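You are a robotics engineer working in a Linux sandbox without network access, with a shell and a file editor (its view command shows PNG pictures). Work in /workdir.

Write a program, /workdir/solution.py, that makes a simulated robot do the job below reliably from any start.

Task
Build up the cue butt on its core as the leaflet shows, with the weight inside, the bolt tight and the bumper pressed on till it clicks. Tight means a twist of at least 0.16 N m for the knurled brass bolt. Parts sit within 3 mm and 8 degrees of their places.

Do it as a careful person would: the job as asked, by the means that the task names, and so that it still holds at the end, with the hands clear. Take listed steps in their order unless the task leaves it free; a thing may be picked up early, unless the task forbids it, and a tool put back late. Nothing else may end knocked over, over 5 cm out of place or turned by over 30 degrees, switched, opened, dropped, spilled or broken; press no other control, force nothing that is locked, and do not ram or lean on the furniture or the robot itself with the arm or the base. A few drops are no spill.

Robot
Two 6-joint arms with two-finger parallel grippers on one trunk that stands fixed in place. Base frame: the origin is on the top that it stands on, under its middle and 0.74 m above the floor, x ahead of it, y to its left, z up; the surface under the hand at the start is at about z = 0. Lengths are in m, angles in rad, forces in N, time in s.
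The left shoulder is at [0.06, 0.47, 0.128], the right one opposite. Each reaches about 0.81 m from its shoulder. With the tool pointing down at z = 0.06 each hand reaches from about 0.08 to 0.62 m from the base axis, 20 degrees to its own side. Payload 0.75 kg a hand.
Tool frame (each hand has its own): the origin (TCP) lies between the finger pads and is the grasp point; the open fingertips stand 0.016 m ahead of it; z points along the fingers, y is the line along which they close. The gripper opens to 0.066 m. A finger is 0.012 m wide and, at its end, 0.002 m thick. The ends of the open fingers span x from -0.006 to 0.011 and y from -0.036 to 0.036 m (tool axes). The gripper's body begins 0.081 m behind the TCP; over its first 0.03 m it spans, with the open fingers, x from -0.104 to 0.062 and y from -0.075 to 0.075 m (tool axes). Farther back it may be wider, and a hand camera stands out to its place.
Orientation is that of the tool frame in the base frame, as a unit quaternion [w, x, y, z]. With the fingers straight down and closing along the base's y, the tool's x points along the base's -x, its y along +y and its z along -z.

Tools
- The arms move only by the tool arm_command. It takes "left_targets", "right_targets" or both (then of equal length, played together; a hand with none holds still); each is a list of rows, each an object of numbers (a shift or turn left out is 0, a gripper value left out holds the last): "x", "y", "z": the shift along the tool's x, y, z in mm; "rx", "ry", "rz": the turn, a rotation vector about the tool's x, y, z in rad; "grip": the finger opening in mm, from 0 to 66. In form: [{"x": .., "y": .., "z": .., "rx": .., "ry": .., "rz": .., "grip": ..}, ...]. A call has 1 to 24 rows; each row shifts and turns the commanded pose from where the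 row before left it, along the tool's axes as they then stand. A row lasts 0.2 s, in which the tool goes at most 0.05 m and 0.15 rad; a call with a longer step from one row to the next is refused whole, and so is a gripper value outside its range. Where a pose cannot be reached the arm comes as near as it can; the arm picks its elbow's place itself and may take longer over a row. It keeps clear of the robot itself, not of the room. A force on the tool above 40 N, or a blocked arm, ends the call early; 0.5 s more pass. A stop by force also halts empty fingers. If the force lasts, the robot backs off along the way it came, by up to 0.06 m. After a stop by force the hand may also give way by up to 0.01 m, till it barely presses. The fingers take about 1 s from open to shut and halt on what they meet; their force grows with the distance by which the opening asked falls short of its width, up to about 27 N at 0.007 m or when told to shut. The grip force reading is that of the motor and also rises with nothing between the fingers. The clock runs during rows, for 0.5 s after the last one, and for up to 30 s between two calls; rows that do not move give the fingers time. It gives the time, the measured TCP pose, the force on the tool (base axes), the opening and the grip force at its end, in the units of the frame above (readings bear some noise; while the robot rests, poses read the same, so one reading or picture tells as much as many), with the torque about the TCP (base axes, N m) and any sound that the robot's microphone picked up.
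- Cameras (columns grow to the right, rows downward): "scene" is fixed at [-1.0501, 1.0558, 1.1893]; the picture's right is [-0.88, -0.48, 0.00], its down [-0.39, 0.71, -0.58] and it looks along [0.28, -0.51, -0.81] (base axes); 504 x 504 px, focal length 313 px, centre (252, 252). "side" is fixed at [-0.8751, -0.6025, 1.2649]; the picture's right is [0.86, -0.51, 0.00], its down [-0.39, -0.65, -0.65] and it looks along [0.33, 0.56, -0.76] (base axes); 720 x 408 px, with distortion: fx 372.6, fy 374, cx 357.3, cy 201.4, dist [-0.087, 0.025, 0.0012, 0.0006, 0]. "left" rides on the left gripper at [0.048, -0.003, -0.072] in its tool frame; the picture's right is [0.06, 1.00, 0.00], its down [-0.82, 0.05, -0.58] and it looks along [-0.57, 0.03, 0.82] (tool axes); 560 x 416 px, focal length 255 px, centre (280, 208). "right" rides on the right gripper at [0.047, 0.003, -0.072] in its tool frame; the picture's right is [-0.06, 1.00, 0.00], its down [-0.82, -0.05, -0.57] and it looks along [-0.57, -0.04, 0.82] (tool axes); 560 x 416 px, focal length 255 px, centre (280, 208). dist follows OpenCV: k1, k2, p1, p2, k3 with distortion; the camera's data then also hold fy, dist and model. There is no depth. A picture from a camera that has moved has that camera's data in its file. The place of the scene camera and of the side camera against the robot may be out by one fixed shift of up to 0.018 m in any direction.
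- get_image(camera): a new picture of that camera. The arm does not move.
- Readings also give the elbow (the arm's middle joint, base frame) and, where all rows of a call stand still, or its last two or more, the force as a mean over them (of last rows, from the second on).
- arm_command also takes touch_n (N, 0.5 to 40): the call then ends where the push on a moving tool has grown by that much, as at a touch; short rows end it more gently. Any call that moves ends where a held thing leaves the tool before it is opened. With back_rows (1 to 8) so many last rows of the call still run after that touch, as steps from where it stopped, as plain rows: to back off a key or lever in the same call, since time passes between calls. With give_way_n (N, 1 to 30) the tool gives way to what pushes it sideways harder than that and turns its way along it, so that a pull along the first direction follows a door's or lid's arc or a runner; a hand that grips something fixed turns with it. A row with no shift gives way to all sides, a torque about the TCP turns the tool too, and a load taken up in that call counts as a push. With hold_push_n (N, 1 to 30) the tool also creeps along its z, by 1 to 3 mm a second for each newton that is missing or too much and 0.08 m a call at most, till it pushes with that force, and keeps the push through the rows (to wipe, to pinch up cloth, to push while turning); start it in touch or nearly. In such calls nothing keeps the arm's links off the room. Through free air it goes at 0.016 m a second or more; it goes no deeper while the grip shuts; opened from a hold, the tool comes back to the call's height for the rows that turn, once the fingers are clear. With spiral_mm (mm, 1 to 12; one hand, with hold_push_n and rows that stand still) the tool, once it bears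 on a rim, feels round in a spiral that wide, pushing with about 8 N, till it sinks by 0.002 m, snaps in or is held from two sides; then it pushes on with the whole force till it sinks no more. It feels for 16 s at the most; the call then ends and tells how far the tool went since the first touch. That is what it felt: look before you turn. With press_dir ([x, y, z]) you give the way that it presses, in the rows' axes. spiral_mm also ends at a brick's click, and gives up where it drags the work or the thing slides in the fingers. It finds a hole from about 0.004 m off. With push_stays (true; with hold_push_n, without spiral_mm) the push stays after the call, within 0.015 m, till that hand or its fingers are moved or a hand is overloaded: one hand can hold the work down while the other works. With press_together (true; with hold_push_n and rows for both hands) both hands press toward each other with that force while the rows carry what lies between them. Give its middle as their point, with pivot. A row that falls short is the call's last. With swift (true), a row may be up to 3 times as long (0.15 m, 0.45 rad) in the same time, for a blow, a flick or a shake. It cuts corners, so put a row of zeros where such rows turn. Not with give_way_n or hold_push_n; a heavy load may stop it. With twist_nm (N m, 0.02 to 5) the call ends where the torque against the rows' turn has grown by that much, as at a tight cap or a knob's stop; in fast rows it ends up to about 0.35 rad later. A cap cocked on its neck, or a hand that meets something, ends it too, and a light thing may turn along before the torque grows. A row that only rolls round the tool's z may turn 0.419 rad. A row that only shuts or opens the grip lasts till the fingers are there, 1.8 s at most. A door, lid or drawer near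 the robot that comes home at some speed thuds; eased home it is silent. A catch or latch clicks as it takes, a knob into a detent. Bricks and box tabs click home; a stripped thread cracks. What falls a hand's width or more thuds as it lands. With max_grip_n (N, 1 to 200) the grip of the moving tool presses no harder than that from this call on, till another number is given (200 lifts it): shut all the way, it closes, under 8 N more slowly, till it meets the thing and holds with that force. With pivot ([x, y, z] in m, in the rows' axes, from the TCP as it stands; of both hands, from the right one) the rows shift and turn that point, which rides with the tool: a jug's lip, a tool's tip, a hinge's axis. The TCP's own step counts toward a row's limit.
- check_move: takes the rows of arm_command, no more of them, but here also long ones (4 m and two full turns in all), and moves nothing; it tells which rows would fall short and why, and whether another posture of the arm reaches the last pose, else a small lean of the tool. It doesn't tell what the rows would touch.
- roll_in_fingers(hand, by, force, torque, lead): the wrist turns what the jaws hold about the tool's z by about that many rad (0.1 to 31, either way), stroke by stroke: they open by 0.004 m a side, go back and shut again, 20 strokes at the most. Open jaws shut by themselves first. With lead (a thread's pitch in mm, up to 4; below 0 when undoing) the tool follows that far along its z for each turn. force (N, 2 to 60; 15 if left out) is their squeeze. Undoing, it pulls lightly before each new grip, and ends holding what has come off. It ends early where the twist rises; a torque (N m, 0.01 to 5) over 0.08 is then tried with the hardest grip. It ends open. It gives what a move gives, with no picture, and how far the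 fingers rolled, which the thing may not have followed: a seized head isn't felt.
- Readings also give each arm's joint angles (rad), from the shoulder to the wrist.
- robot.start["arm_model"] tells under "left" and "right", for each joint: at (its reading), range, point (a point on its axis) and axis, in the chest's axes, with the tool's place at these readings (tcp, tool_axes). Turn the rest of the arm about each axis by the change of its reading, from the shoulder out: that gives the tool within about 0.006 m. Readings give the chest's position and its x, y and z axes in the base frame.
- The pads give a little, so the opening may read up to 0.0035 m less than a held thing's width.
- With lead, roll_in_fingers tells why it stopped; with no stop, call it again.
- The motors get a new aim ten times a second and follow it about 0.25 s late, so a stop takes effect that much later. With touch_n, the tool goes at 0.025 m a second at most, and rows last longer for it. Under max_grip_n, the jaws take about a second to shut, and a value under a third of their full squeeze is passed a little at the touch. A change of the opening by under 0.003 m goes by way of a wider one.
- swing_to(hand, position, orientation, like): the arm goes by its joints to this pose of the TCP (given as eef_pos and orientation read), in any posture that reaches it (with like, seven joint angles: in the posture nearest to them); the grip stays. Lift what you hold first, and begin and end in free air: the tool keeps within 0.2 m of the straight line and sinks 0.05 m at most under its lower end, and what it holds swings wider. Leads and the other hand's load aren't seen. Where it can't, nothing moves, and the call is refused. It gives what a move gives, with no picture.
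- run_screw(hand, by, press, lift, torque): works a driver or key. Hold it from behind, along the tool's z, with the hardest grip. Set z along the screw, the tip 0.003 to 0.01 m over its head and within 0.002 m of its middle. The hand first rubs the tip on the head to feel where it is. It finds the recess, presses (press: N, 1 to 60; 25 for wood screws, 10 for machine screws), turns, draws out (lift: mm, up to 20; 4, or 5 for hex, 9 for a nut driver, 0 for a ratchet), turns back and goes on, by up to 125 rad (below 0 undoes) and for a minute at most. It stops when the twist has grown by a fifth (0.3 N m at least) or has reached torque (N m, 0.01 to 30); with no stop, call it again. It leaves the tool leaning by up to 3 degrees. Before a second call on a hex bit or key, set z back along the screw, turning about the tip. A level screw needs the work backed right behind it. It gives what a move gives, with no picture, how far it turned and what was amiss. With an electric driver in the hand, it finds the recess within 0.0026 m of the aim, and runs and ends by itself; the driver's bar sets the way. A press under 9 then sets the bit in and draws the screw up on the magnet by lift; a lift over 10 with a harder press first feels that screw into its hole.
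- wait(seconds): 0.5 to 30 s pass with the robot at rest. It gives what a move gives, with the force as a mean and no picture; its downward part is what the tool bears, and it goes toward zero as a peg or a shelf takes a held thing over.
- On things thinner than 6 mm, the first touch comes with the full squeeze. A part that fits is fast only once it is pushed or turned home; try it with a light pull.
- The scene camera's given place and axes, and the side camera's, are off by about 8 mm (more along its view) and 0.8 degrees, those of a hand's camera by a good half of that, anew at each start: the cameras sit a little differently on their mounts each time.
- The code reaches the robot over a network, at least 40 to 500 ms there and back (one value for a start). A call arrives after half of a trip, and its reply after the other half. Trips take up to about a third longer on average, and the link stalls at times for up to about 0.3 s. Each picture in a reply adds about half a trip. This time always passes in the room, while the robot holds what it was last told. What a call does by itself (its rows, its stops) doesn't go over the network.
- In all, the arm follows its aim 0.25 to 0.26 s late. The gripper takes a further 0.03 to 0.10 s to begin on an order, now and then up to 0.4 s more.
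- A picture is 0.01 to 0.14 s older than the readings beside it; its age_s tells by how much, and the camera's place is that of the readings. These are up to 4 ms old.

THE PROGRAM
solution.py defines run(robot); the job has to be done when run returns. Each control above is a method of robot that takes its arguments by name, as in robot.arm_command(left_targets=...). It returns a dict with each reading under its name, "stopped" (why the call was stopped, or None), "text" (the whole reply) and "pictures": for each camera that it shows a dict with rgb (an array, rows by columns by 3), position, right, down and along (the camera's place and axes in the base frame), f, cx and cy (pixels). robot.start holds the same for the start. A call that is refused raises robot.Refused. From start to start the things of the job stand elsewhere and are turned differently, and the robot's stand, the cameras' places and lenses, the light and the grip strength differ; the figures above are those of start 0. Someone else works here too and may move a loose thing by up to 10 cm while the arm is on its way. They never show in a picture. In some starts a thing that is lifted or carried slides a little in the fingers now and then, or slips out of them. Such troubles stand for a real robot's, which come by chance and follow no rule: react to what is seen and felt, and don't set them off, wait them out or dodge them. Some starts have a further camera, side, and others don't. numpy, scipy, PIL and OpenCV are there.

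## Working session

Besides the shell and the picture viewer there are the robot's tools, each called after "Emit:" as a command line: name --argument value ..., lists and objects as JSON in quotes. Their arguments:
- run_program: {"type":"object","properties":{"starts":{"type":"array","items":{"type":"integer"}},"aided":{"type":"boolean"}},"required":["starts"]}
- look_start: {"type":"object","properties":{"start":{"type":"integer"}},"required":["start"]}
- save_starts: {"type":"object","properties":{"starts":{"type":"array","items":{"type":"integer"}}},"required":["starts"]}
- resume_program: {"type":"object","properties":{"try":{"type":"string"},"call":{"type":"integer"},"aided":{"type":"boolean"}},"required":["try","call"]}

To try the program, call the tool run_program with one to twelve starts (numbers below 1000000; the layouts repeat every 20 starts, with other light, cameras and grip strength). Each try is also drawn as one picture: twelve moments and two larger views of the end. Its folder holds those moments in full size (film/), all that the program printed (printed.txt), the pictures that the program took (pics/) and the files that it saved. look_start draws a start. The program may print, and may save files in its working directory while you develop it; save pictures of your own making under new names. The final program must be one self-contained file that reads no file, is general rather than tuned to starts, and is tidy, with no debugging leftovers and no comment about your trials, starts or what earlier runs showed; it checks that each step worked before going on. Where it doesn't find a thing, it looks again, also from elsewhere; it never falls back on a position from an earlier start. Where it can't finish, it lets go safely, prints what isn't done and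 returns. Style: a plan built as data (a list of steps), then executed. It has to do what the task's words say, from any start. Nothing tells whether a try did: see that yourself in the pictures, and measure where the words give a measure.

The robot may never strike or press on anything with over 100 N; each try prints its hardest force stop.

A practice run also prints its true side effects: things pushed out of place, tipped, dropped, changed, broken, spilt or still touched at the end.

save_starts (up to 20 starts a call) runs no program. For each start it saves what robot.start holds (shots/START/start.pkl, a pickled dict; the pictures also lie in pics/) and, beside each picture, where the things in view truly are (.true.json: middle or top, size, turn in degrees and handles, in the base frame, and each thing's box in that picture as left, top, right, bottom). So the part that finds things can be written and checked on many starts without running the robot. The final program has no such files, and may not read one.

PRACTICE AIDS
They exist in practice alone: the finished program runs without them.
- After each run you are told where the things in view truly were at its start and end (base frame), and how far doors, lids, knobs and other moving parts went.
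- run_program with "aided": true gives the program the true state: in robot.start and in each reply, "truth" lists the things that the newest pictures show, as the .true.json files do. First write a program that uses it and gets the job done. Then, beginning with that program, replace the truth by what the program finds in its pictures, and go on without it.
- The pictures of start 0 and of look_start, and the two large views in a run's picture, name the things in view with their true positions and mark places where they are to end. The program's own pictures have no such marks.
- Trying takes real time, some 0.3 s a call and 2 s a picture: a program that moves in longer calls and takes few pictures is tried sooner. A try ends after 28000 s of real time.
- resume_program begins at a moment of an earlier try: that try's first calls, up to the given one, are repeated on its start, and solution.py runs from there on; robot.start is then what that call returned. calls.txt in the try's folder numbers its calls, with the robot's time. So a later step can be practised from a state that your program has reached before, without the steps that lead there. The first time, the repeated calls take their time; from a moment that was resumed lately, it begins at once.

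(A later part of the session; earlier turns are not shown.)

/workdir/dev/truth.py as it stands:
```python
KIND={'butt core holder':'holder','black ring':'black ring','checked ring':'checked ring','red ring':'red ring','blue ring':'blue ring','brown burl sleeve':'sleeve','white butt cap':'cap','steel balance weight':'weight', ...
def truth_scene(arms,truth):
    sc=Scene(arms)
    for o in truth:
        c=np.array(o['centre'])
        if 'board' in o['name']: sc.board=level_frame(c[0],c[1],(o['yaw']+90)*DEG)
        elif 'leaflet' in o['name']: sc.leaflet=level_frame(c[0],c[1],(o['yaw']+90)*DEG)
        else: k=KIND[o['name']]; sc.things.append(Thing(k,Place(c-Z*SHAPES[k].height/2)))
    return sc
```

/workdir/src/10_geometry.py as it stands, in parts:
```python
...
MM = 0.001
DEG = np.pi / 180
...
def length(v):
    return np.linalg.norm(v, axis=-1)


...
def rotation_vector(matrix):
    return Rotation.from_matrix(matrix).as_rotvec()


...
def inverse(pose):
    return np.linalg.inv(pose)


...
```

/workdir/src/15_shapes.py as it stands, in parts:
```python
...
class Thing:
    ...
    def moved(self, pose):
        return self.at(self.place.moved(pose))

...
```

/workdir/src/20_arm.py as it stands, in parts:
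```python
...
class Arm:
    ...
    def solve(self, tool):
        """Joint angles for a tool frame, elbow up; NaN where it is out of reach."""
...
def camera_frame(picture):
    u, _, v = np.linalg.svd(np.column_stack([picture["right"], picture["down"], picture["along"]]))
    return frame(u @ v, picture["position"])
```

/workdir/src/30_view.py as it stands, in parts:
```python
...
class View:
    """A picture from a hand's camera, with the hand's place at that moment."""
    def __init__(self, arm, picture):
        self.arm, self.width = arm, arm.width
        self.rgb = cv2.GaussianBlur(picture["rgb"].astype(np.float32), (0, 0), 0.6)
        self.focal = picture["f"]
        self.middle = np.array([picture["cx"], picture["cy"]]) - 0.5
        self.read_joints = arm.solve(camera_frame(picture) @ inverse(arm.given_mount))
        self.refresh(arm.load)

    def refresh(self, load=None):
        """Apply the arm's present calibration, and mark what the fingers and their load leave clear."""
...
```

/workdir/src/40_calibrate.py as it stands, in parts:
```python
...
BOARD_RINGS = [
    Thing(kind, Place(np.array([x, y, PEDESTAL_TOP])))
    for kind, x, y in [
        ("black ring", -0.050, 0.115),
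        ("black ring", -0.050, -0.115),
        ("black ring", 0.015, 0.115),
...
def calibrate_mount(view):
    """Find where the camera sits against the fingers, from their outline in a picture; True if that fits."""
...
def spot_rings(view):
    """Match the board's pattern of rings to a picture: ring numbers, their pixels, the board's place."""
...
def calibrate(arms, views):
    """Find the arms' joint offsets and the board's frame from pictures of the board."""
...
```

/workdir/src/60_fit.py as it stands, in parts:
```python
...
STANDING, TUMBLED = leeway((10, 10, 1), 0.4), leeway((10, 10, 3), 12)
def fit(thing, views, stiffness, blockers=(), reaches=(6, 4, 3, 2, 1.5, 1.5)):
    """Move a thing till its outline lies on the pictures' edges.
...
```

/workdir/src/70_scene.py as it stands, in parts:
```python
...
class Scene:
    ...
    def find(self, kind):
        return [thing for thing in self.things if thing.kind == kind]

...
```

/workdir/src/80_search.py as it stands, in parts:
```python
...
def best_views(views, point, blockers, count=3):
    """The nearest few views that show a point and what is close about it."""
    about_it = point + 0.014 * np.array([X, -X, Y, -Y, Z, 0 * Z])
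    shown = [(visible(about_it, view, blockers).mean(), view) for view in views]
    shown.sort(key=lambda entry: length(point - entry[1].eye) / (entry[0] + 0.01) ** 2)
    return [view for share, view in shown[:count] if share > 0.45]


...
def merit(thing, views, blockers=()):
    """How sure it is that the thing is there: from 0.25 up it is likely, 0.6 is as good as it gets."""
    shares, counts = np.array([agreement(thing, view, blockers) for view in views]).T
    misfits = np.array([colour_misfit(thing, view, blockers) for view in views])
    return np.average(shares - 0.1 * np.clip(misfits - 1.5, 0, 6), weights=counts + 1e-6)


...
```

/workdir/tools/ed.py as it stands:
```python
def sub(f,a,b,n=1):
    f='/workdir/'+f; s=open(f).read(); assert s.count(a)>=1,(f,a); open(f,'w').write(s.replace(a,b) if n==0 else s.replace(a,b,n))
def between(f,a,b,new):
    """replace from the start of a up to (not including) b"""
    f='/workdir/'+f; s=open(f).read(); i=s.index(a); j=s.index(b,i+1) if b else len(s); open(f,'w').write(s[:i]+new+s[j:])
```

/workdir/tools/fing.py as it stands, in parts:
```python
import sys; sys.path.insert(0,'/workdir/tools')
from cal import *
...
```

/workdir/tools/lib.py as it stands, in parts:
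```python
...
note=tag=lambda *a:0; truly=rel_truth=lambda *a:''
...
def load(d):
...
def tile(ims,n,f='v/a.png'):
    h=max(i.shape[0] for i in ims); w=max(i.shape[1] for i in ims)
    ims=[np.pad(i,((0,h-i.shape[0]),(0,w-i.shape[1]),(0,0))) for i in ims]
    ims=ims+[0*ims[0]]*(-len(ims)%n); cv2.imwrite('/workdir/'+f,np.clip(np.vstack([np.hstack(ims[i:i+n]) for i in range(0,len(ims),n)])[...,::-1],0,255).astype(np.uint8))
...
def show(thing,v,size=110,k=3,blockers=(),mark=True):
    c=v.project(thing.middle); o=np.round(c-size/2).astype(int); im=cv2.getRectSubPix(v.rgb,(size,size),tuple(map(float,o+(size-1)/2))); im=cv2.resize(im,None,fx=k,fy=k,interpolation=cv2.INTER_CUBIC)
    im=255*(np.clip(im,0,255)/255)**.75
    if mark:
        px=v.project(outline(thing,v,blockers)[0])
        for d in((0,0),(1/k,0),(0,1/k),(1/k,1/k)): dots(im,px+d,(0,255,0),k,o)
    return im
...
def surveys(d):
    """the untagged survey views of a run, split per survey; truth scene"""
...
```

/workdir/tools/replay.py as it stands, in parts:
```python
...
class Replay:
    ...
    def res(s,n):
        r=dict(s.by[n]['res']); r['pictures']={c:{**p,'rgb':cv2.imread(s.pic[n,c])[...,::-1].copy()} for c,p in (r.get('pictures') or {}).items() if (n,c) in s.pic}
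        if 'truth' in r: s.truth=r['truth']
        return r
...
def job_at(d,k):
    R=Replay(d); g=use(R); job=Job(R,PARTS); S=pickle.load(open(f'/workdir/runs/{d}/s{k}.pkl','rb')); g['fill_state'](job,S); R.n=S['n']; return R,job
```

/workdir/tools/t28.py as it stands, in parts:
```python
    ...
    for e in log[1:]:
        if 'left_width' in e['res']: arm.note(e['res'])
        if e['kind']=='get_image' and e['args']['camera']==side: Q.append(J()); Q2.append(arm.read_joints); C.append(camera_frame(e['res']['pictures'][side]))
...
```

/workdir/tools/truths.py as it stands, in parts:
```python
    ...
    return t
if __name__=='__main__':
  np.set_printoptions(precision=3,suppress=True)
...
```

```bash
cd /workdir; sed -n 14,56p runs/019_start4/notes.txt | tr '\n' ';' | cut -c1-2500; echo; python - <<'EOF'
import json,glob
for s in range(20):
    T={}
    for f in glob.glob(f'/workdir/shots/{s}/**/*.true.json',recursive=True):
        d=json.load(open(f)); d=d if isinstance(d,list) else d.get('things',d)
        for o in d:
            if 'bolt' in o['name'] or 'bumper' in o['name']: T[o['name'][-6:]]=(o.get('tilt'),o.get('centre'))
    print(s,T)
EOF
cat > tools/t30.py <<'EOF'
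from replay import *
R=Replay(sys.argv[1]); ims=[]
for n in map(int,sys.argv[2:]):
    for c,p in R.res(n)['pictures'].items(): ims.append(p['rgb'])
tile(ims,2)
EOF
grep -n get_image runs/019_start4/calls.txt | sed -n '54,62p'
```

```text
114 spot [351.0 -39.0 7.0] bumper 0.60;118 examined bumper [356.3 -38.5 9.8] bumper 0.64 11.55 err[2 1 1]T169;118 spot [336.0 -243.0 18.0] cap 0.79;122 examined cap [326.5 -238.2 14.7] cap 0.61 25.74 err[5 1 -2]T25;122 spot [63.0 93.0 29.0] sleeve 0.66;131 examined sleeve [56.9 99.5 25.4] sleeve 0.57 0.12 err[0 -1 -0]T0;131 spot [264.0 -351.0 40.0] weight 0.49;131 spot [306.0 -327.0 7.0] bolt 0.48;131 spot [63.0 117.0 29.0] weight 0.38;131 spot [363.0 -60.0 18.0] weight 0.42;131 spot [339.0 -60.0 40.0] weight 0.38;131 spot [312.0 -246.0 29.0] weight 0.48;131 spot [309.0 -351.0 7.0] bolt 0.48;131 spot [327.0 -267.0 18.0] weight 0.44;131 spot [294.0 -159.0 7.0] bolt 0.42;131 spot [-36.0 -405.0 40.0] bolt 0.15;131 spot [42.0 81.0 7.0] weight 0.22;131 spot [363.0 -18.0 7.0] weight 0.35;131 spot [258.0 -51.0 7.0] bolt 0.29;131 spot [183.0 -204.0 7.0] weight 0.45;131 spot [177.0 -264.0 7.0] bolt 0.53;131 spot [414.0 -114.0 7.0] weight 0.39;131 spot [-60.0 -420.0 7.0] bolt 0.05;131 spot [435.0 327.0 7.0] bolt 0.17;131 spot [573.0 -114.0 29.0] weight 0.46;131 spot [546.0 336.0 7.0] weight 0.25;131 spot [-72.0 -360.0 40.0] weight 0.13;131 spot [45.0 -39.0 7.0] weight 0.27;131 spot [-78.0 -390.0 40.0] weight 0.23;131 spot [276.0 -372.0 7.0] weight 0.48;131 spot [135.0 147.0 7.0] weight 0.56;135 examined weight [134.5 156.8 9.2] bolt 0.39 88.78 err[-159 494 5]T0;135 spot [135.0 237.0 7.0] weight 0.49;135 spot [66.0 69.0 7.0] bolt 0.21;135 spot [219.0 -78.0 18.0] bolt 0.31;135 spot [-108.0 -417.0 7.0] weight 0.29;135 spot [-48.0 -378.0 40.0] bolt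 0.18;135 spot [549.0 -120.0 40.0] weight 0.33;135 spot [-39.0 -48.0 7.0] weight 0.25;135 spot [21.0 -60.0 29.0] bolt 0.26;135 spot [141.0 171.0 40.0] weight 0.56;140 examined weight [135.2 183.5 11.1] weight 0.62 90.02 err[-127 535 -11]T0;140 spot [609.0 -168.0 7.0] bolt -0.05;

0 {'s bolt': (0, [0.341, -0.121, 0.022]), 'bumper': (0, [0.294, -0.185, 0.018])}
1 {'bumper': (21, [0.06, -0.091, 0.014])}
2 {'s bolt': (0, [0.391, -0.241, 0.013]), 'bumper': (0, [0.161, 0.07, 0.009])}
3 {'s bolt': (0, [0.237, 0.086, 0.022]), 'bumper': (0, [0.277, -0.239, 0.009])}
4 {'s bolt': (0, [0.302, -0.33, 0.013]), 'bumper': (169, [0.353, -0.039, 0.011])}
5 {'bumper': (0, [0.304, -0.378, 0.009])}
6 {'s bolt': (0, [0.257, -0.098, 0.022]), 'bumper': (0, [0.316, -0.146, 0.009])}
7 {'s bolt': (0, [0.058, -0.125, 0.013]), 'bumper': (23, [0.27, -0.173, 0.014])}
8 {'s bolt': (0, [0.403, -0.269, 0.013]), 'bumper': (0, [0.39, -0.105, 0.019])}
9 {'s bolt': (0, [0.245, 0.081, 0.022]), 'bumper': (0, [0.029, -0.192, 0.009])}
10 {'s bolt': (62, [0.375, -0.239, 0.01]), 'bumper': (0, [0.396, -0.162, 0.018])}
11 {'s bolt': (0, [0.226, -0.279, 0.013]), 'bumper': (23, [0.324, -0.05, 0.014])}
12 {'s bolt': (0, [0.356, -0.151, 0.022]), 'bumper': (0, [0.268, -0.278, 0.009])}
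13 {'s bolt': (0, [0.201, -0.118, 0.013]), 'bumper': (0, [0.314, -0.282, 0.009])}
14 {'s bolt': (0, [0.424, -0.207, 0.013]), 'bumper': (0, [0.152, -0.245, 0.009])}
15 {'bumper': (0, [0.15, -0.008, 0.009])}
16 {'s bolt': (0, [0.285, -0.393, 0.013]), 'bumper': (24, [0.294, -0.34, 0.014])}
17 {'s bolt': (0, [0.218, -0.317, 0.013]), 'bumper': (18, [0.329, 0.036, 0.013])}
18 {'s bolt': (90, [0.432, -0.191, 0.012]), 'bumper': (0, [0.449, -0.254, 0.009])}
19 {'s bolt': (0, [0.32, -0.093, 0.013]), 'bumper': (0, [0.085, -0.025, 0.009])}
131:131 369.1 s get_image
133:133 402.5 s get_image
135:135 407.8 s get_image
138:138 444.0 s get_image
140:140 449.2 s get_image
142:142 477.0 s get_image
144:144 479.3 s get_image
148:148 486.3 s get_image
150:150 491.8 s get_image
```

```bash
cd /workdir; cat > tools/t31.py <<'EOF'
from lib import *
for d in sys.argv[1:]:
    log=pickle.load(open(f'runs/{d}/log.pkl','rb')); seen={}
    for e in log:
        r=e['res']
        if 'left_eef_pos' in r: hands=(np.round(r['left_eef_pos'],2),np.round(r['right_eef_pos'],2))
        for o in r.get('truth',[]):
            if o['name'] in KIND and 'ring' not in o['name']:
                k=KIND[o['name']]; c=np.array(o['centre'])
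                if k in seen and length(c-seen[k])>.012 and c[2]<.05+.05*(k=='holder') and seen[k][2]<.1: print(d,e.get('n'),k,seen[k],'->',c,o['tilt'],*hands)
                if k not in seen or length(c-seen[k])>.012: seen[k]=c
EOF
python tools/t31.py 019_start{4,7,10,12,14,16}; sed -n 74,86p runs/019_start12/calls.txt | cut -c1-100; python tools/t30.py 019_start4 133 135 138 140
```

```text
019_start4 415 cap [ 0.32 -0.24  0.01] -> [ 0.32 -0.24  0.05] 25 [0.27 0.46 0.32] [ 0.33 -0.24  0.06]
019_start10 470 bolt [ 0.38 -0.24  0.01] -> [ 0.37 -0.24  0.04] 63 [0.27 0.46 0.32] [ 0.37 -0.24  0.05]
019_start10 553 holder [0.26 0.05 0.09] -> [0.25 0.06 0.09] 0 [0.25 0.06 0.21] [ 0.26 -0.48  0.32]
019_start10 605 holder [0.25 0.06 0.09] -> [0.24 0.07 0.09] 0 [0.24 0.07 0.2 ] [ 0.26 -0.48  0.32]
019_start12 78 bolt [ 0.36 -0.15  0.02] -> [ 0.3  -0.16  0.02] 180 [0.28 0.46 0.32] [ 0.36 -0.16  0.1 ]
019_start12 411 cap [ 0.1  -0.25  0.01] -> [ 0.1  -0.25  0.04] 1 [0.28 0.46 0.32] [ 0.1  -0.24  0.05]
019_start12 485 bolt [ 0.07 -0.26  0.04] -> [ 0.07 -0.26  0.01] 89 [0.28 0.46 0.32] [ 0.06 -0.26  0.02]
019_start12 509 bolt [ 0.07 -0.26  0.01] -> [ 0.07 -0.25  0.04] 89 [0.28 0.46 0.32] [ 0.08 -0.25  0.05]
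019_start12 710 holder [0.25 0.04 0.09] -> [0.25 0.05 0.09] 0 [0.24 0.05 0.2 ] [ 0.28 -0.47  0.32]
019_start12 725 bumper [ 0.27 -0.28  0.01] -> [ 0.27 -0.28  0.04] 0 [0.28 0.46 0.32] [ 0.27 -0.28  0.05]
74 251.4 s get_image
75 266.9 s arm_command
76 272.1 s arm_command
77 277.3 s arm_command
78 277.8 s get_image
79 284.1 s arm_command
80 285.3 s arm_command
81 285.7 s get_image
82 321.7 s arm_command
83 324.2 s arm_command
84 330.1 s arm_command
85 331.7 s arm_command
86 333.2 s arm_command
```

View /workdir/v/a.png

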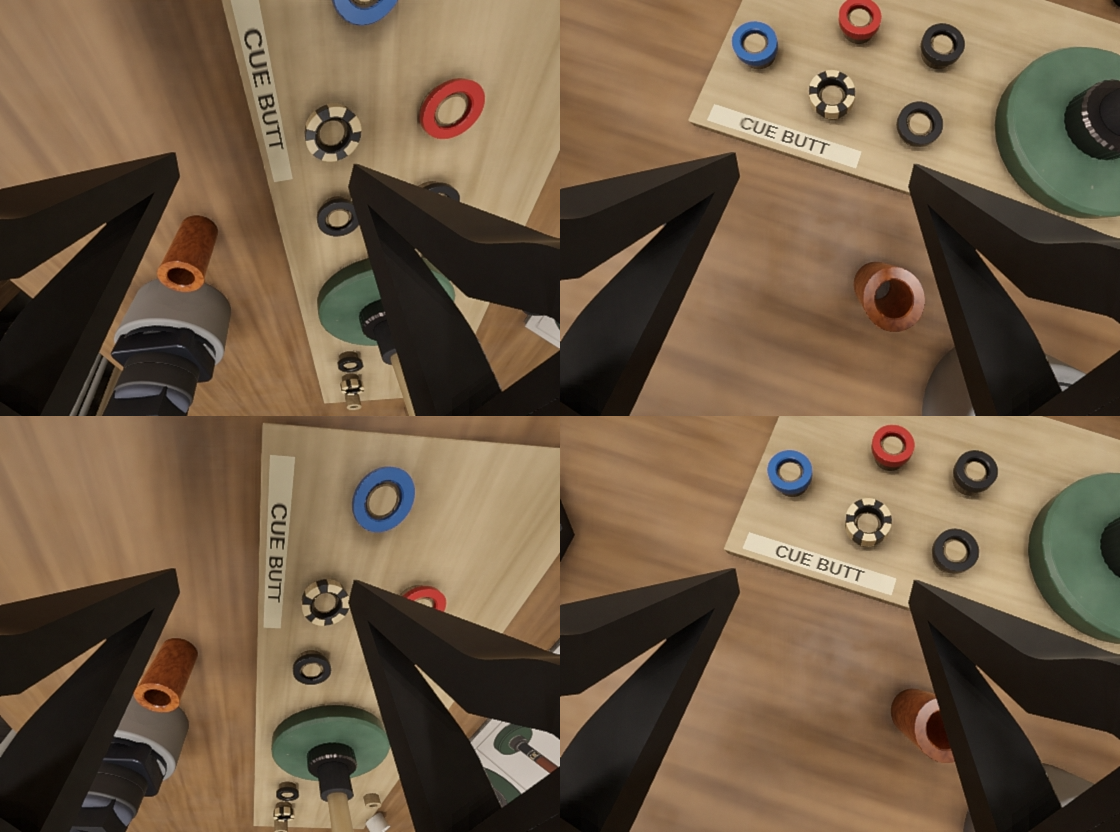

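```bash
cd /workdir; cat > tools/t32.py <<'EOF'
from replay import *
def views_of(d,k,pred):
    R,job=job_at(d,k); arms={a.side:a for a in job.scene.arms}; out=[]
    for e in R.log[1:]:
        if 'left_width' in e['res']:
            for a in arms.values(): a.note(e['res'])
        if e['kind']=='get_image' and pred(e):
            c=e['args']['camera']; arms[c].load=None; v=View(arms[c],R.res(e['n'])['pictures'][c]); v.n=e['n']; v.tag=e['tag']; v.truth=e['res'].get('truth'); out.append(v)
    return job,out
if __name__=='__main__':
    ims=[]
    for d in('019_start4','019_start12','019_start10'):
        job,V=views_of(d,1,lambda e:e['tag']==('examine','bumper')); b=job.scene.find('bumper')[0]
        for v in V:
            if length(v.eye-b.middle)<.22:
                im=show(b,v,80,4,mark=False); ims.append(255*(im/255)**.7)
    tile(ims,4)
EOF
python tools/t32.py
```

```text
(no output)
```

View /workdir/v/a.png

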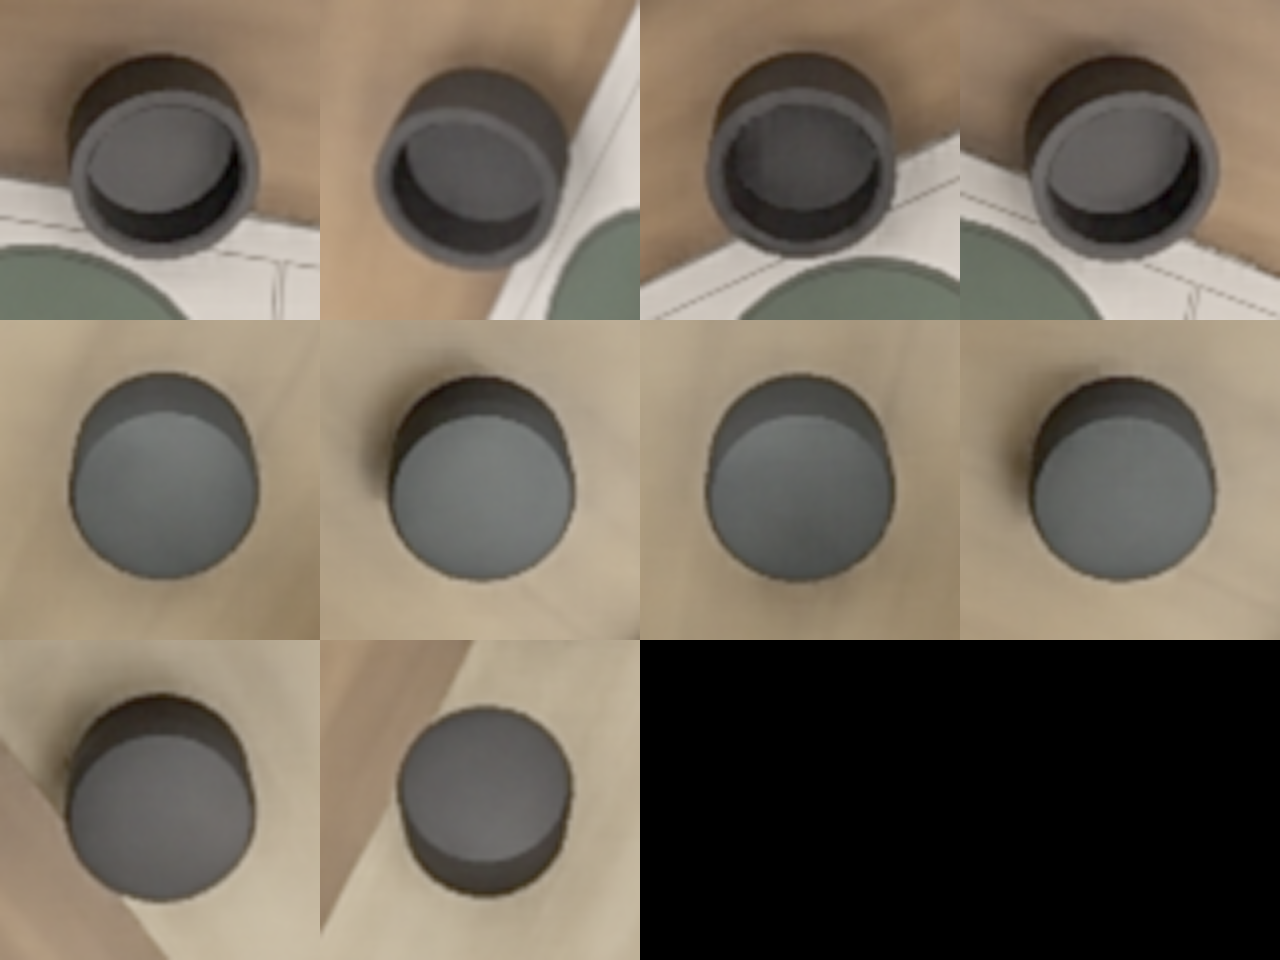

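```bash
cd /workdir; python - <<'EOF'
import pickle,glob
for d in sorted(glob.glob('runs/019_*')):
    log=pickle.load(open(d+'/log.pkl','rb'))
    for e in log[1:]:
        r=e['res']
        odd=[l for l in r['text'].split('\n') if not l.startswith(('left_','right_','chest','time_s','taken','left joints','right joints','heard: snap'))]
        if odd or r['stopped']: print(d[5:],e['n'],e['kind'],r['stopped'],[o[:300] for o in odd], r.get('left_eef_pos'),r.get('left_joint angles'),r.get('right_eef_pos'),r.get('right_joint angles'))
EOF
cat tools/t21.py | head -30; ls runs | head -70 | tr '\n' ' '
```

```text
019_start12 85 arm_command None ["left hand out of reach, approached as far as the arm can: row 3 (row 3: the arm would meet the robot's body; short by 0.005 m and 0.0 rad)"] [-0.0228, 0.3428, 0.1004] [1.574, -0.166, 0.0, 2.426, 0.428, 1.553, 0.398] [0.2791, -0.4693, 0.3165] [-0.005, -0.431, 0.0, 1.695, 0.009, 1.857, 0.044]
from lib import *
LOOSE=['sleeve','cap','weight','bolt','bumper']
for s in sys.argv[1:]:
    arms,views,ts=load_cal(s); t=time.time(); sc=Scene(arms); sc.set_board(ts.board)
    sc.leaflet=find_leaflet(views); h=find_holder(sc,views); sc.things=[h]
    sc.things+=[u for u in ts.things if 'ring' in u.kind]
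    print(s,'rings',*['%.2f'%merit(fit(u,best_views(views,u.middle,[h]),STANDING,[h]),best_views(views,u.middle,[h]),[h]) for u in sc.things[1:]])
    spots,seen=odd_spots(sc,views); o=[]
    for p in spots[:12]:
        u=min(ts.things,key=lambda u:length(u.middle-p)); d=length((u.middle-p)[:2])
        vs=best_views(views,p,sc.things,4)
        if not vs: o.append('noview'); continue
        th,m=identify(sc,p,LOOSE,vs,sc.things)
        o.append((f'{u.kind.upper()}{d/MM:.0f}/T{u.true_tilt}' if d<.03 else '(%d,%d)'%tuple(p[:2]*100))+f'={th.kind}:{m:.2f}'+(f'/{length(th.middle-u.middle)/MM:.0f}mm/T{th.place.tilt/DEG:.0f}' if d<.03 else ''))
    print(s,round(time.time()-t,1),*o,flush=True)
002_start2 003_start2 004_start2 005_start2 006_start0 006_start1 006_start10 006_start3 006_start4 006_start5 006_start6 006_start7 006_start8 006_start9 007_start2 008_start2 008_start22 009_start12 009_start2 009_start8 010_start12 010_start2 010_start6 011_start12 012_start2 013_start12 014_start12 015_start12 016_start12 017_start12 018_start12 019_start10 019_start12 019_start14 019_start16 019_start4 019_start7 
```

```bash
cd /workdir; cat > tools/t33.py <<'EOF'
from lib import *
d,a0,a1=sys.argv[1],int(sys.argv[2]),int(sys.argv[3])
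log=pickle.load(open(f'runs/{d}/log.pkl','rb'))
for e in log[1:]:
    if a0<=e['n']<=a1 and e['kind']=='arm_command':
        r=e['res']; s='left' if 'left_targets' in e['args'] else 'right'; T={KIND.get(o['name']):o for o in r.get('truth',[])}
        f=lambda k:(T[k]['yaw'],T[k]['centre']) if k in T else None
        print(e['n'],'q5 %.2f'%r[s+'_joint angles'][6],'tz %.2f'%r[s+'_torque'][2],'F',r.get(s+'_mean force'),'w %.1f g %.0f'%(r[s+'_width']*1e3,r[s+'_gripper_force']),'bolt',f('bolt'),'holder',f('holder'))
EOF
python tools/t33.py 019_start10 664 699; python tools/t33.py 019_start12 704 716; ls runs/019_start10/*.txt; tail -n 5 runs/019_start10/printed.txt
```

```text
664 q5 1.04 tz 0.16 F [1.5, -4.31, 0.03] w 22.7 g 23 bolt (-124.0, [0.235, 0.069, 0.176]) holder (137.0, [0.235, 0.068, 0.092])
665 q5 0.77 tz 0.11 F [3.21, -8.45, 0.6] w 22.7 g 22 bolt (-140.0, [0.234, 0.069, 0.175]) holder (136.0, [0.234, 0.068, 0.092])
666 q5 0.49 tz 0.08 F [3.89, -10.85, 1.78] w 22.7 g 22 bolt (-156.0, [0.233, 0.069, 0.175]) holder (136.0, [0.233, 0.068, 0.092])
667 q5 0.21 tz 0.14 F [2.01, -7.35, 0.49] w 22.7 g 23 bolt (-172.0, [0.233, 0.069, 0.175]) holder (136.0, [0.233, 0.069, 0.092])
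668 q5 -0.07 tz 0.14 F [0.38, -4.74, 0.1] w 22.7 g 23 bolt (171.0, [0.233, 0.069, 0.175]) holder (136.0, [0.233, 0.069, 0.092])
669 q5 -0.35 tz 0.13 F [0.42, -4.91, -0.08] w 22.7 g 23 bolt (155.0, [0.233, 0.069, 0.175]) holder (136.0, [0.233, 0.069, 0.092])
670 q5 -0.64 tz 0.13 F [-1.85, -0.37, -0.38] w 22.7 g 23 bolt (139.0, [0.233, 0.07, 0.175]) holder (136.0, [0.233, 0.069, 0.092])
671 q5 -0.91 tz 0.09 F [-0.12, -4.66, -0.02] w 22.7 g 23 bolt (123.0, [0.233, 0.07, 0.175]) holder (135.0, [0.233, 0.07, 0.092])
672 q5 -1.19 tz 0.08 F [-1.91, -2.6, 0.22] w 22.7 g 23 bolt (107.0, [0.233, 0.07, 0.175]) holder (135.0, [0.233, 0.07, 0.092])
673 q5 -1.47 tz 0.16 F [-2.25, -1.37, -0.14] w 22.7 g 23 bolt (91.0, [0.233, 0.07, 0.175]) holder (135.0, [0.233, 0.07, 0.092])
674 q5 -1.75 tz 0.27 F [-1.31, -2.52, 0.51] w 22.7 g 22 bolt (75.0, [0.233, 0.07, 0.175]) holder (135.0, [0.233, 0.07, 0.092])
675 q5 -1.87 tz 0.22 F [-1.8, 0.59, 0.11] w 23.1 g 22 bolt (75.0, [0.233, 0.07, 0.175]) holder (135.0, [0.233, 0.07, 0.092])
676 q5 -1.99 tz 0.16 F [-1.57, 0.82, -0.07] w 22.8 g 23 bolt (74.0, [0.233, 0.07, 0.175]) holder (135.0, [0.233, 0.07, 0.092])
677 q5 -2.27 tz 0.24 F [-0.43, -1.78, -0.16] w 22.7 g 23 bolt (74.0, [0.233, 0.07, 0.175]) holder (135.0, [0.233, 0.07, 0.092])
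678 q5 -2.39 tz 0.23 F [1.11, -4.47, 0.42] w 22.4 g 23 bolt (73.0, [0.233, 0.07, 0.175]) holder (135.0, [0.233, 0.07, 0.092])
679 q5 -2.51 tz 0.27 F [-0.12, -2.51, -0.09] w 22.4 g 22 bolt (73.0, [0.233, 0.07, 0.175]) holder (135.0, [0.233, 0.07, 0.092])
680 q5 -2.52 tz 0.12 F [0.54, -2.7, -0.25] w 35.8 g 0 bolt (73.0, [0.233, 0.07, 0.175]) holder (135.0, [0.233, 0.07, 0.092])
681 q5 0.89 tz -0.06 F None w 35.8 g 0 bolt (73.0, [0.233, 0.07, 0.175]) holder (135.0, [0.233, 0.07, 0.092])
682 q5 2.59 tz -0.16 F [2.94, -6.36, 2.17] w 35.8 g 0 bolt (73.0, [0.233, 0.07, 0.175]) holder (135.0, [0.233, 0.07, 0.092])
683 q5 2.45 tz -0.02 F [0.03, -0.71, -0.7] w 35.8 g 0 bolt (73.0, [0.233, 0.07, 0.175]) holder (135.0, [0.233, 0.07, 0.092])
685 q5 2.45 tz 0.09 F [-2.21, 5.02, -4.53] w 35.8 g 0 bolt (73.0, [0.233, 0.07, 0.175]) holder (135.0, [0.233, 0.07, 0.092])
686 q5 2.46 tz 0.08 F [4.94, -8.64, 1.8] w 35.8 g 0 bolt (73.0, [0.233, 0.07, 0.175]) holder (135.0, [0.233, 0.07, 0.092])
687 q5 2.45 tz 0.14 F [5.19, -10.05, 3.51] w 35.8 g 0 bolt (73.0, [0.233, 0.07, 0.175]) holder (135.0, [0.233, 0.07, 0.092])
688 q5 2.46 tz -0.12 F [2.72, -4.18, 3.68] w 35.8 g 0 bolt (73.0, [0.233, 0.07, 0.175]) holder (135.0, [0.233, 0.07, 0.092])
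689 q5 2.46 tz -0.09 F [2.24, -2.3, 2.95] w 22.6 g 23 bolt (73.0, [0.233, 0.07, 0.175]) holder (135.0, [0.233, 0.07, 0.092])
690 q5 2.20 tz 0.24 F [1.27, -1.64, 1.83] w 22.5 g 22 bolt (72.0, [0.233, 0.07, 0.175]) holder (135.0, [0.233, 0.07, 0.092])
691 q5 2.08 tz 0.27 F [-0.81, 1.37, 0.05] w 22.6 g 23 bolt (72.0, [0.232, 0.07, 0.175]) holder (135.0, [0.233, 0.07, 0.092])
692 q5 1.95 tz 0.20 F [3.32, -5.5, 5.47] w 22.6 g 23 bolt (71.0, [0.233, 0.07, 0.175]) holder (135.0, [0.233, 0.07, 0.092])
693 q5 1.68 tz 0.31 F [1.72, -3.06, 2.5] w 22.6 g 22 bolt (71.0, [0.231, 0.07, 0.175]) holder (135.0, [0.232, 0.07, 0.092])
694 q5 1.55 tz 0.26 F [2.34, -4.67, 4.25] w 22.8 g 22 bolt (70.0, [0.231, 0.07, 0.175]) holder (135.0, [0.232, 0.07, 0.092])
695 q5 1.43 tz 0.22 F [2.13, -4.99, 3.61] w 22.5 g 22 bolt (70.0, [0.23, 0.07, 0.175]) holder (134.0, [0.232, 0.07, 0.092])
696 q5 1.31 tz 0.27 F [3.45, -7.87, 4.35] w 22.5 g 22 bolt (70.0, [0.229, 0.07, 0.175]) holder (134.0, [0.231, 0.07, 0.092])
697 q5 1.20 tz 0.31 F [2.74, -6.03, 3.84] w 23.1 g 23 bolt (69.0, [0.228, 0.07, 0.175]) holder (134.0, [0.23, 0.07, 0.092])
698 q5 1.18 tz 0.08 F [1.49, -3.29, 2.44] w 36.2 g 0 bolt (69.0, [0.233, 0.07, 0.175]) holder (134.0, [0.233, 0.07, 0.092])
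699 q5 1.18 tz 0.01 F None w 36.2 g 0 bolt (69.0, [0.233, 0.07, 0.175]) holder (134.0, [0.233, 0.07, 0.092])
704 q5 1.89 tz 0.13 F [1.95, -3.02, -0.21] w 22.7 g 32 bolt (-14.0, [0.25, 0.05, 0.175]) holder (-87.0, [0.25, 0.05, 0.092])
705 q5 1.61 tz 0.13 F [1.03, -1.85, 0.05] w 22.7 g 32 bolt (-30.0, [0.25, 0.05, 0.175]) holder (-87.0, [0.25, 0.05, 0.092])
706 q5 1.33 tz 0.16 F [2.6, -4.25, 0.1] w 22.7 g 32 bolt (-46.0, [0.249, 0.051, 0.175]) holder (-87.0, [0.25, 0.05, 0.092])
707 q5 1.05 tz 0.09 F [1.97, -3.98, 0.03] w 22.7 g 33 bolt (-62.0, [0.249, 0.051, 0.175]) holder (-87.0, [0.25, 0.051, 0.092])
708 q5 0.77 tz 0.12 F [2.18, -4.37, -0.36] w 22.7 g 32 bolt (-78.0, [0.249, 0.051, 0.175]) holder (-86.0, [0.25, 0.051, 0.092])
709 q5 0.49 tz 0.13 F [2.28, -4.64, 0.01] w 22.7 g 33 bolt (-94.0, [0.249, 0.052, 0.175]) holder (-86.0, [0.249, 0.051, 0.092])
710 q5 0.22 tz 0.19 F [1.82, -6.59, 0.03] w 22.7 g 32 bolt (-110.0, [0.246, 0.051, 0.175]) holder (-90.0, [0.246, 0.051, 0.092])
711 q5 -0.06 tz 0.29 F [1.74, -6.78, 1.08] w 22.7 g 32 bolt (-122.0, [0.246, 0.053, 0.175]) holder (-93.0, [0.246, 0.053, 0.092])
712 q5 -0.18 tz 0.39 F [0.33, -3.88, -0.2] w 22.7 g 32 bolt (-124.0, [0.246, 0.053, 0.175]) holder (-93.0, [0.246, 0.053, 0.092])
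713 q5 -0.30 tz 0.23 F [0.56, -3.96, -0.29] w 22.5 g 32 bolt (-124.0, [0.246, 0.053, 0.175]) holder (-93.0, [0.246, 0.053, 0.092])
714 q5 -0.42 tz 0.29 F [-0.62, -2.51, 0.41] w 22.4 g 32 bolt (-125.0, [0.246, 0.053, 0.175]) holder (-93.0, [0.246, 0.053, 0.092])
715 q5 -0.43 tz 0.05 F [0.57, -2.92, -1.46] w 36.5 g 0 bolt (-125.0, [0.246, 0.053, 0.175]) holder (-93.0, [0.246, 0.053, 0.092])
716 q5 -0.43 tz 0.03 F None w 36.5 g 0 bolt (-125.0, [0.246, 0.053, 0.175]) holder (-93.0, [0.246, 0.053, 0.092])
runs/019_start10/calls.txt
runs/019_start10/notes.txt
runs/019_start10/printed.txt
Setback (slide part 9, a cap, onto the core): the cap met the edge of the core
Setback (press the bumper on): the bumper met the edge of the core
Setback (press the bumper on): the bumper met the edge of the core
Done.
wall 3717 cpu 173 calls 762 sim 1950.0
```

```bash
cd /workdir; python - <<'EOF'
import pickle,glob,numpy as np
from scipy.spatial.transform import Rotation as Rt
for d in sorted(glob.glob('runs/01[1-8]_*')):
    try: log=pickle.load(open(d+'/log.pkl','rb'))
    except Exception as e: print(d,e); continue
    for e in log[1:]:
        r=e['res']
        if e['kind']=='roll_in_fingers' or 'twist_nm' in e['args']:
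            odd=[l for l in r['text'].split('\n') if not l.startswith(('left_','right_','chest','time_s','taken','left joints','right joints'))]
            print(d[5:],e['n'],e['kind'],{k:v for k,v in e['args'].items() if 'targets' not in k},r['stopped'],[o[:260] for o in odd])
for d,a,b in(('019_start10',630,699),('019_start12',670,716)):
    log=pickle.load(open(f'runs/{d}/log.pkl','rb')); o=[]
    for e in log[1:]:
        if a<=e['n']<=b and e['kind']=='arm_command':
            r=e['res']; w,*x=r['left_orientation']; z=Rt.from_quat([*x,w]).as_matrix()[:,2]; o.append('%.2f/%.2f'%(r['left_torque'][2],-z@r['left_torque']))
    print(*o)
EOF
```

```text
011_start12 60 roll_in_fingers {'hand': 'right', 'by': 6.28, 'force': 15, 'torque': 0.2, 'lead': 1.0} the force on the tool changed by as much as was asked; the commanded pose is now the measured one ['stopped: the force on the tool changed by as much as was asked; the commanded pose is now the measured one', 'fingers rolled: 1.78', 'strokes: 4']
011_start12 62 roll_in_fingers {'hand': 'right', 'by': 6.28, 'force': 15, 'torque': 0.2, 'lead': 1.0} the jaws are shut, and hold nothing ['fingers rolled: 0.0', 'strokes: 0', 'stopped: the jaws are shut, and hold nothing']
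011_start12 64 roll_in_fingers {'hand': 'right', 'by': 6.28, 'force': 15, 'torque': 0.2, 'lead': 1.0} the jaws are shut, and hold nothing ['fingers rolled: 0.0', 'strokes: 0', 'stopped: the jaws are shut, and hold nothing']
011_start12 66 roll_in_fingers {'hand': 'right', 'by': 6.28, 'force': 15, 'torque': 0.2, 'lead': 1.0} the jaws are shut, and hold nothing ['fingers rolled: 0.0', 'strokes: 0', 'stopped: the jaws are shut, and hold nothing']
011_start12 68 roll_in_fingers {'hand': 'right', 'by': 6.28, 'force': 15, 'torque': 0.2, 'lead': 1.0} the jaws are shut, and hold nothing ['fingers rolled: 0.0', 'strokes: 0', 'stopped: the jaws are shut, and hold nothing']
011_start12 70 roll_in_fingers {'hand': 'right', 'by': 6.28, 'force': 15, 'torque': 0.2, 'lead': 1.0} the jaws are shut, and hold nothing ['fingers rolled: 0.0', 'strokes: 0', 'stopped: the jaws are shut, and hold nothing']
011_start12 72 roll_in_fingers {'hand': 'right', 'by': 6.28, 'force': 15, 'torque': 0.2, 'lead': 1.0} the jaws are shut, and hold nothing ['fingers rolled: 0.0', 'strokes: 0', 'stopped: the jaws are shut, and hold nothing']
011_start12 74 roll_in_fingers {'hand': 'right', 'by': 6.28, 'force': 15, 'torque': 0.2, 'lead': 1.0} the jaws are shut, and hold nothing ['fingers rolled: 0.0', 'strokes: 0', 'stopped: the jaws are shut, and hold nothing']
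014_start12 69 roll_in_fingers {'hand': 'left', 'by': 6.28, 'force': 15, 'torque': 0.2, 'lead': 1.5} None ['fingers rolled: 4.573', 'strokes: 4']
014_start12 71 roll_in_fingers {'hand': 'left', 'by': 6.28, 'force': 15, 'torque': 0.2, 'lead': 1.5} the jaws are shut, and hold nothing ['fingers rolled: 0.0', 'strokes: 0', 'stopped: the jaws are shut, and hold nothing']
015_start12 10 arm_command {'twist_nm': 0.12} None []
015_start12 22 arm_command {'twist_nm': 0.12} None []
015_start12 29 arm_command {'twist_nm': 0.12} None []
015_start12 40 arm_command {'twist_nm': 0.12} None []
015_start12 51 arm_command {'twist_nm': 0.12} None []
015_start12 62 arm_command {'twist_nm': 0.12} None []
015_start12 69 arm_command {'twist_nm': 0.12} None []
015_start12 80 arm_command {'twist_nm': 0.12} stopped in row 11 (left hand): the torque grew by the amount asked; the commanded pose is now the measured one ['stopped in row 11 (left hand): the torque grew by the amount asked; the commanded pose is now the measured one']
015_start12 95 arm_command {'twist_nm': 0.18} stopped in row 3 (left hand): the torque grew by the amount asked; the commanded pose is now the measured one ['stopped in row 3 (left hand): the torque grew by the amount asked; the commanded pose is now the measured one']
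015_start12 109 arm_command {'twist_nm': 0.24} stopped in row 3 (left hand): the held thing left the tool; the commanded pose is now the measured one ['stopped in row 3 (left hand): the held thing left the tool; the commanded pose is now the measured one']
015_start12 122 arm_command {'twist_nm': 0.3} stopped in row 4 (left hand): the held thing left the tool; the commanded pose is now the measured one ['stopped in row 4 (left hand): the held thing left the tool; the commanded pose is now the measured one']
-0.02/-0.03 0.14/0.14 0.18/0.17 0.15/0.14 0.16/0.16 0.13/0.12 0.15/0.14 0.18/0.17 0.11/0.10 0.16/0.14 0.11/0.12 0.12/0.10 0.11/0.11 0.12/0.12 0.16/0.14 0.13/0.12 0.11/0.10 0.08/0.08 0.13/0.13 0.08/0.08 -0.09/-0.09 -0.10/-0.09 0.09/0.09 -0.03/-0.04 0.03/0.03 0.09/0.09 0.09/0.10 0.07/0.08 0.09/0.10 0.10/0.10 0.14/0.14 0.10/0.11 0.12/0.12 0.16/0.15 0.11/0.12 0.08/0.09 0.14/0.12 0.14/0.13 0.13/0.12 0.13/0.11 0.09/0.09 0.08/0.06 0.16/0.15 0.27/0.27 0.22/0.23 0.16/0.16 0.24/0.25 0.23/0.23 0.27/0.26 0.12/0.11 -0.06/-0.07 -0.16/-0.16 -0.02/-0.03 0.09/0.08 0.08/0.08 0.14/0.15 -0.12/-0.12 -0.09/-0.08 0.24/0.24 0.27/0.26 0.20/0.21 0.31/0.31 0.26/0.26 0.22/0.22 0.27/0.28 0.31/0.30 0.08/0.08 0.01/0.01
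-0.04/-0.05 -0.08/-0.08 -0.07/-0.07 -0.07/-0.07 -0.08/-0.07 0.11/0.12 0.13/0.12 0.15/0.13 0.14/0.13 0.13/0.12 0.13/0.13 0.14/0.13 0.11/0.10 0.04/0.04 0.12/0.12 0.12/0.14 0.06/0.09 0.11/0.10 0.15/0.15 0.11/0.10 0.12/0.10 0.12/0.11 0.11/0.11 0.02/0.03 -0.07/-0.08 -0.10/-0.10 0.08/0.08 -0.07/-0.08 -0.10/-0.10 -0.06/-0.06 -0.09/-0.09 -0.14/-0.14 0.11/0.10 0.13/0.11 0.13/0.11 0.16/0.16 0.09/0.08 0.12/0.12 0.13/0.13 0.19/0.18 0.29/0.30 0.39/0.38 0.23/0.24 0.29/0.28 0.05/0.05 0.03/0.03
```

```bash
cd /workdir; cp -r src old/src_b; python - <<'EOF'
import sys; sys.path.insert(0,'/workdir/tools')
from ed import *
sub('src/30_view.py',"""        self.arm, self.width = arm, arm.width
""","""        self.arm, self.width, self.read_joints = arm, arm.width, arm.read_joints
""")
sub('src/30_view.py',"""        self.read_joints = arm.solve(camera_frame(picture) @ inverse(arm.given_mount))
""","")
EOF
cat > tools/t25.py <<'EOF'
from lib import *
for d in sys.argv[1:]:
    arms,S,ts,_=surveys(d)
    for views in S[:5]:
        for a in arms: a.offset,a.slack=np.zeros(6),np.eye(4); calibrate_mount([v for v in views if v.arm is a][0])
        for v in views: v.refresh()
        print(d,'true board',ts.board[:2,3]/MM,np.arctan2(ts.board[1,0],ts.board[0,0])/DEG)
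        print('  ',*['%s%d(%d,%d,%d)'%(v.arm.side[0],len(k),b[0]/MM,b[1]/MM,b[2]/DEG) for v in views for k,px,b in [spot_rings(v)]])
        try:
            B=calibrate(arms,views); print('  ',B[:2,3]/MM,'%.1f'%(np.arctan2(B[1,0],B[0,0])/DEG),*[a.offset/DEG for a in arms],*[np.r_[a.slack[:3,3]/MM,rotation_vector(a.slack[:3,:3])/DEG] for a in arms])
            print('   rings',*['%.2f'%merit(fit(r,near,STANDING),near) for r in [r.moved(B) for r in BOARD_RINGS] for near in [best_views(views,r.middle,[])] if near])
        except Setback as e: print('  ',e)
EOF
python tools/t25.py 019_start7 > v/o4.txt & python tools/t25.py 019_start10 019_start12 019_start14 019_start4; wait; cat v/o4.txt
```

```text
019_start10 true board [318.  44.] 0.0
   l2(315,25,0) l4(305,35,0) l8(300,39,0) l6(295,49,0) l3(295,54,0) l5(305,35,0) l7(310,30,0) l5(305,20,-2) l6(305,35,0) l3(305,39,0) l5(305,39,0) r2(370,5,17) r4(414,-54,11) r6(310,20,2) r3(310,35,5) r3(330,44,2) r8(315,20,2) r5(300,15,2) r3(295,30,0) r3(315,20,0) r5(325,-5,5) r3(310,25,0)
   [322.74  48.86] 0.7 [-0.22  0.59 -0.21  2.62 -0.16 -0.05] [ 0.29 -0.04 -0.11  0.76 -2.46  2.4 ] [ 0.06 -0.14 -0.82  0.34  0.09 -0.  ] [ 0.79  0.15 -0.76 -0.11 -0.03  0.07]
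   rings 0.69 0.69 0.73 0.71 0.73 0.67 0.79 0.78
019_start12 true board [268.  40.] 0.0
   l0(414,-19,-5) l0(375,130,11) l7(250,15,0) l7(234,20,0) l5(225,35,0) l5(250,15,0) l7(250,10,-2) l3(260,5,-2) l5(255,15,0) l2(245,-60,0) l4(260,10,0) r1(445,-49,-8) r0(420,-60,-5) r5(275,44,-2) r5(265,35,-2) r3(234,30,8) r7(270,49,-2) r3(275,60,0) r3(280,-169,-2) r3(270,54,0) r4(275,70,0) r3(280,44,-2)
   [263.54  41.96] 0.3 [-0.84  0.01  0.33  3.39  1.43 -0.88] [ 0.66 -0.07 -0.14 -1.16  0.97 -2.34] [-0.1  -0.79 -1.62 -0.14  0.02 -0.02] [ 0.84  0.27  0.04 -0.13  0.16 -0.06]
   rings 0.73 0.74 0.71 0.71 0.72 0.72 0.76 0.79
019_start12 true board [268.  40.] 0.0
   l0(414,-49,-5) l3(265,15,2) l8(250,15,0) l5(225,25,-2) l4(220,35,0) l5(245,15,0) l7(250,10,-2) l3(260,5,-2) l5(255,15,0) l3(240,5,2) l4(260,10,0) r1(445,-250,14) r0(420,-24,-5) r5(275,44,-2) r5(265,35,-2) r3(260,30,-2) r7(270,49,-2) r5(290,49,-5) r3(280,-169,-2) r3(275,49,-2) r4(275,65,0) r3(280,44,-2)
   [263.64  42.1 ] 0.3 [-0.72  0.12  0.09  3.31  1.58 -0.78] [ 0.63  0.15 -0.24 -1.13  0.95 -2.37] [-0.18 -0.68 -1.3  -0.16  0.13 -0.02] [ 0.96 -0.12 -1.05 -0.19  0.06 -0.07]
   rings 0.71 0.73 0.73 0.75 0.72 0.76 0.80 0.81
019_start14 true board [318.  40.] 0.0
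   l0(400,39,2) l3(305,44,0) l7(300,54,0) l5(305,60,0) l3(290,60,-5) l3(305,60,0) l8(305,39,0) l5(305,20,0) l5(305,44,0) l3(305,60,0) l4(305,44,0) r2(365,-109,14) r2(335,-200,-17) r5(300,25,0) r5(295,20,2) r3(300,20,0) r8(305,30,0) r4(355,-120,14) r3(310,65,0) r3(305,39,0) r6(310,25,0) r3(300,39,2)
   [324.94  39.38] -0.1 [-0.75  0.34 -0.43  2.14 -1.96  0.45] [ 0.64 -0.04 -0.24 -2.44 -1.25 -0.11] [ 0.55 -0.42 -0.52 -0.17 -0.    0.01] [ 0.88  0.39 -0.28 -0.13  0.18 -0.  ]
   rings 0.68 0.66 0.74 0.67 0.69 0.64 0.82 0.82
019_start7 true board [168.  90.] 0.0
   l0(400,229,-8) l1(330,234,5) l3(215,90,-2) l8(145,95,-2) l5(145,95,-5) l1(265,20,8) l5(145,85,-2) l2(210,215,14) l6(145,90,-2) l1(325,10,-11) l4(150,85,-2) r1(440,-210,-14) r1(395,-205,-8) r1(325,0,-5) r3(150,95,0) r2(115,25,-8) r3(105,130,-14) r1(260,-60,-5) r1(240,-60,11) r2(150,109,0) r2(145,114,-2) r1(220,-60,11)
   [176.25  93.41] 0.9 [ 0.28 -0.02  0.21  2.51 -0.92 -2.87] [ 0.17  2.22  0.66 -4.51 -1.71 -2.91] [-0.19 -0.77 -1.3  -0.04  0.03 -0.08] [ 0.32 -5.57  1.1  -0.95 -0.48 -0.08]
   rings 0.61 0.36 0.67 0.17 0.65 0.26 0.70 0.72
019_start7 true board [168.  90.] 0.0
   l1(385,225,-14) l1(310,140,-2) l4(150,90,-2) l7(145,95,-2) l5(145,95,-2) l3(145,95,0) l8(145,85,-2) l2(205,220,17) l5(145,90,-2) l1(310,15,-5) l5(150,85,-2) r1(414,-205,17) r1(325,-60,-5) r1(210,-65,14) r3(150,100,0) r2(85,-35,0) r4(195,109,14) r1(330,-54,-5) r1(245,-60,8) r3(150,-120,0) r4(160,114,2) r1(325,-60,-5)
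   [167.8   90.15] -0.5 [-1.23  0.37 -0.19  2.6  -0.81 -2.98] [ 0.14  0.91 -0.54 -2.01  0.88  0.42] [ 0.65 -0.41 -1.46 -0.06 -0.03 -0.08] [ 0.18  0.14 -2.22 -0.27  0.06  0.01]
   rings 0.64 0.65 0.62 0.64 0.69 0.65 0.70 0.78
019_start7 true board [168.  90.] 0.0
   l1(390,225,-14) l1(300,169,-8) l4(155,95,-2) l8(150,95,-2) l3(145,95,-5) l3(150,95,0) l6(145,85,-2) l2(215,215,14) l6(145,90,-2) l1(315,10,-5) l5(150,85,-2) r2(435,-210,-11) r1(390,35,-17) r1(325,0,-5) r3(145,100,0) r2(90,-35,0) r4(150,104,2) r1(260,-60,-5) r2(229,-60,17) r2(65,-120,17) r1(240,130,11) r1(220,-60,11)
   [168.3  90.4] -0.4 [-1.03  0.29 -0.18  2.51 -0.75 -2.85] [ 0.44  1.11 -0.7  -2.18  0.96  1.05] [ 0.04 -0.96 -1.14 -0.07 -0.   -0.08] [-1.15  0.12 -0.26 -0.42  0.04  0.03]
   rings 0.65 0.62 0.62 0.63 0.64 0.68 0.66 0.74
019_start7 true board [168.  90.] 0.0
   l0(409,225,-5) l1(360,155,-8) l3(150,90,-2) l8(145,95,-2) l6(145,100,-2) l1(320,-10,-11) l6(145,85,-2) l1(215,215,14) l7(145,90,-2) l1(325,5,-11) l4(150,85,-2) r1(430,-205,-8) r1(404,-205,-14) r1(325,5,-8) r4(155,95,-2) r3(145,90,0) r4(105,120,-14) r1(330,-49,-5) r1(355,-250,17) r1(215,-54,14) r2(155,120,0) r1(260,-54,-5)
   [174.58  92.75] 0.7 [-0.08  0.25 -0.33  2.54 -0.54 -2.93] [-2.23  1.18 -1.2  -2.7   0.93 -3.3 ] [ 0.25 -0.34  0.16 -0.01 -0.09 -0.08] [ 4.98 -2.61  4.48 -0.83  0.34 -0.09]
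   rings 0.63 0.38 0.69 0.21 0.72 0.39 0.73 0.74
019_start7 true board [168.  90.] 0.0
   l2(380,229,-17) l1(310,140,-2) l5(150,90,-2) l7(145,95,-2) l3(145,100,-2) l3(145,95,0) l7(145,85,-2) l2(215,215,14) l6(145,90,-2) l1(325,10,-11) l5(150,85,-2) r1(430,-205,-8) r1(325,-60,-5) r1(325,5,-8) r1(85,-130,0) r2(85,-35,0) r4(190,114,14) r1(260,-54,-5) r1(229,-60,11) r2(60,-120,17) r4(160,114,2) r1(260,-54,-5)
   [171.16  91.9 ] 0.1 [-0.63  0.17 -0.01  2.59 -0.82 -2.89] [-1.73  0.44 -1.22 -1.18  2.24 -1.27] [ 0.23 -0.59 -1.37 -0.06  0.05 -0.08] [-1.66 -0.31 -9.44 -0.48  0.42 -0.04]
   rings 0.64 0.50 0.63 0.55 0.68 0.41 0.70 0.77Traceback (most recent call last):
  File "/workdir/tools/t25.py", line 3, in <module>
    arms,S,ts,_=surveys(d)
                ~~~~~~~^^^
  File "/workdir/tools/lib.py", line 84, in surveys
    return arms,out,truth_scene(arms,[o for o in T if o]),views
                    ~~~~~~~~~~~^^^^^^^^^^^^^^^^^^^^^^^^^^
  File "<string>", line 8, in truth_scene
KeyError: 'silver clamp cup'
```

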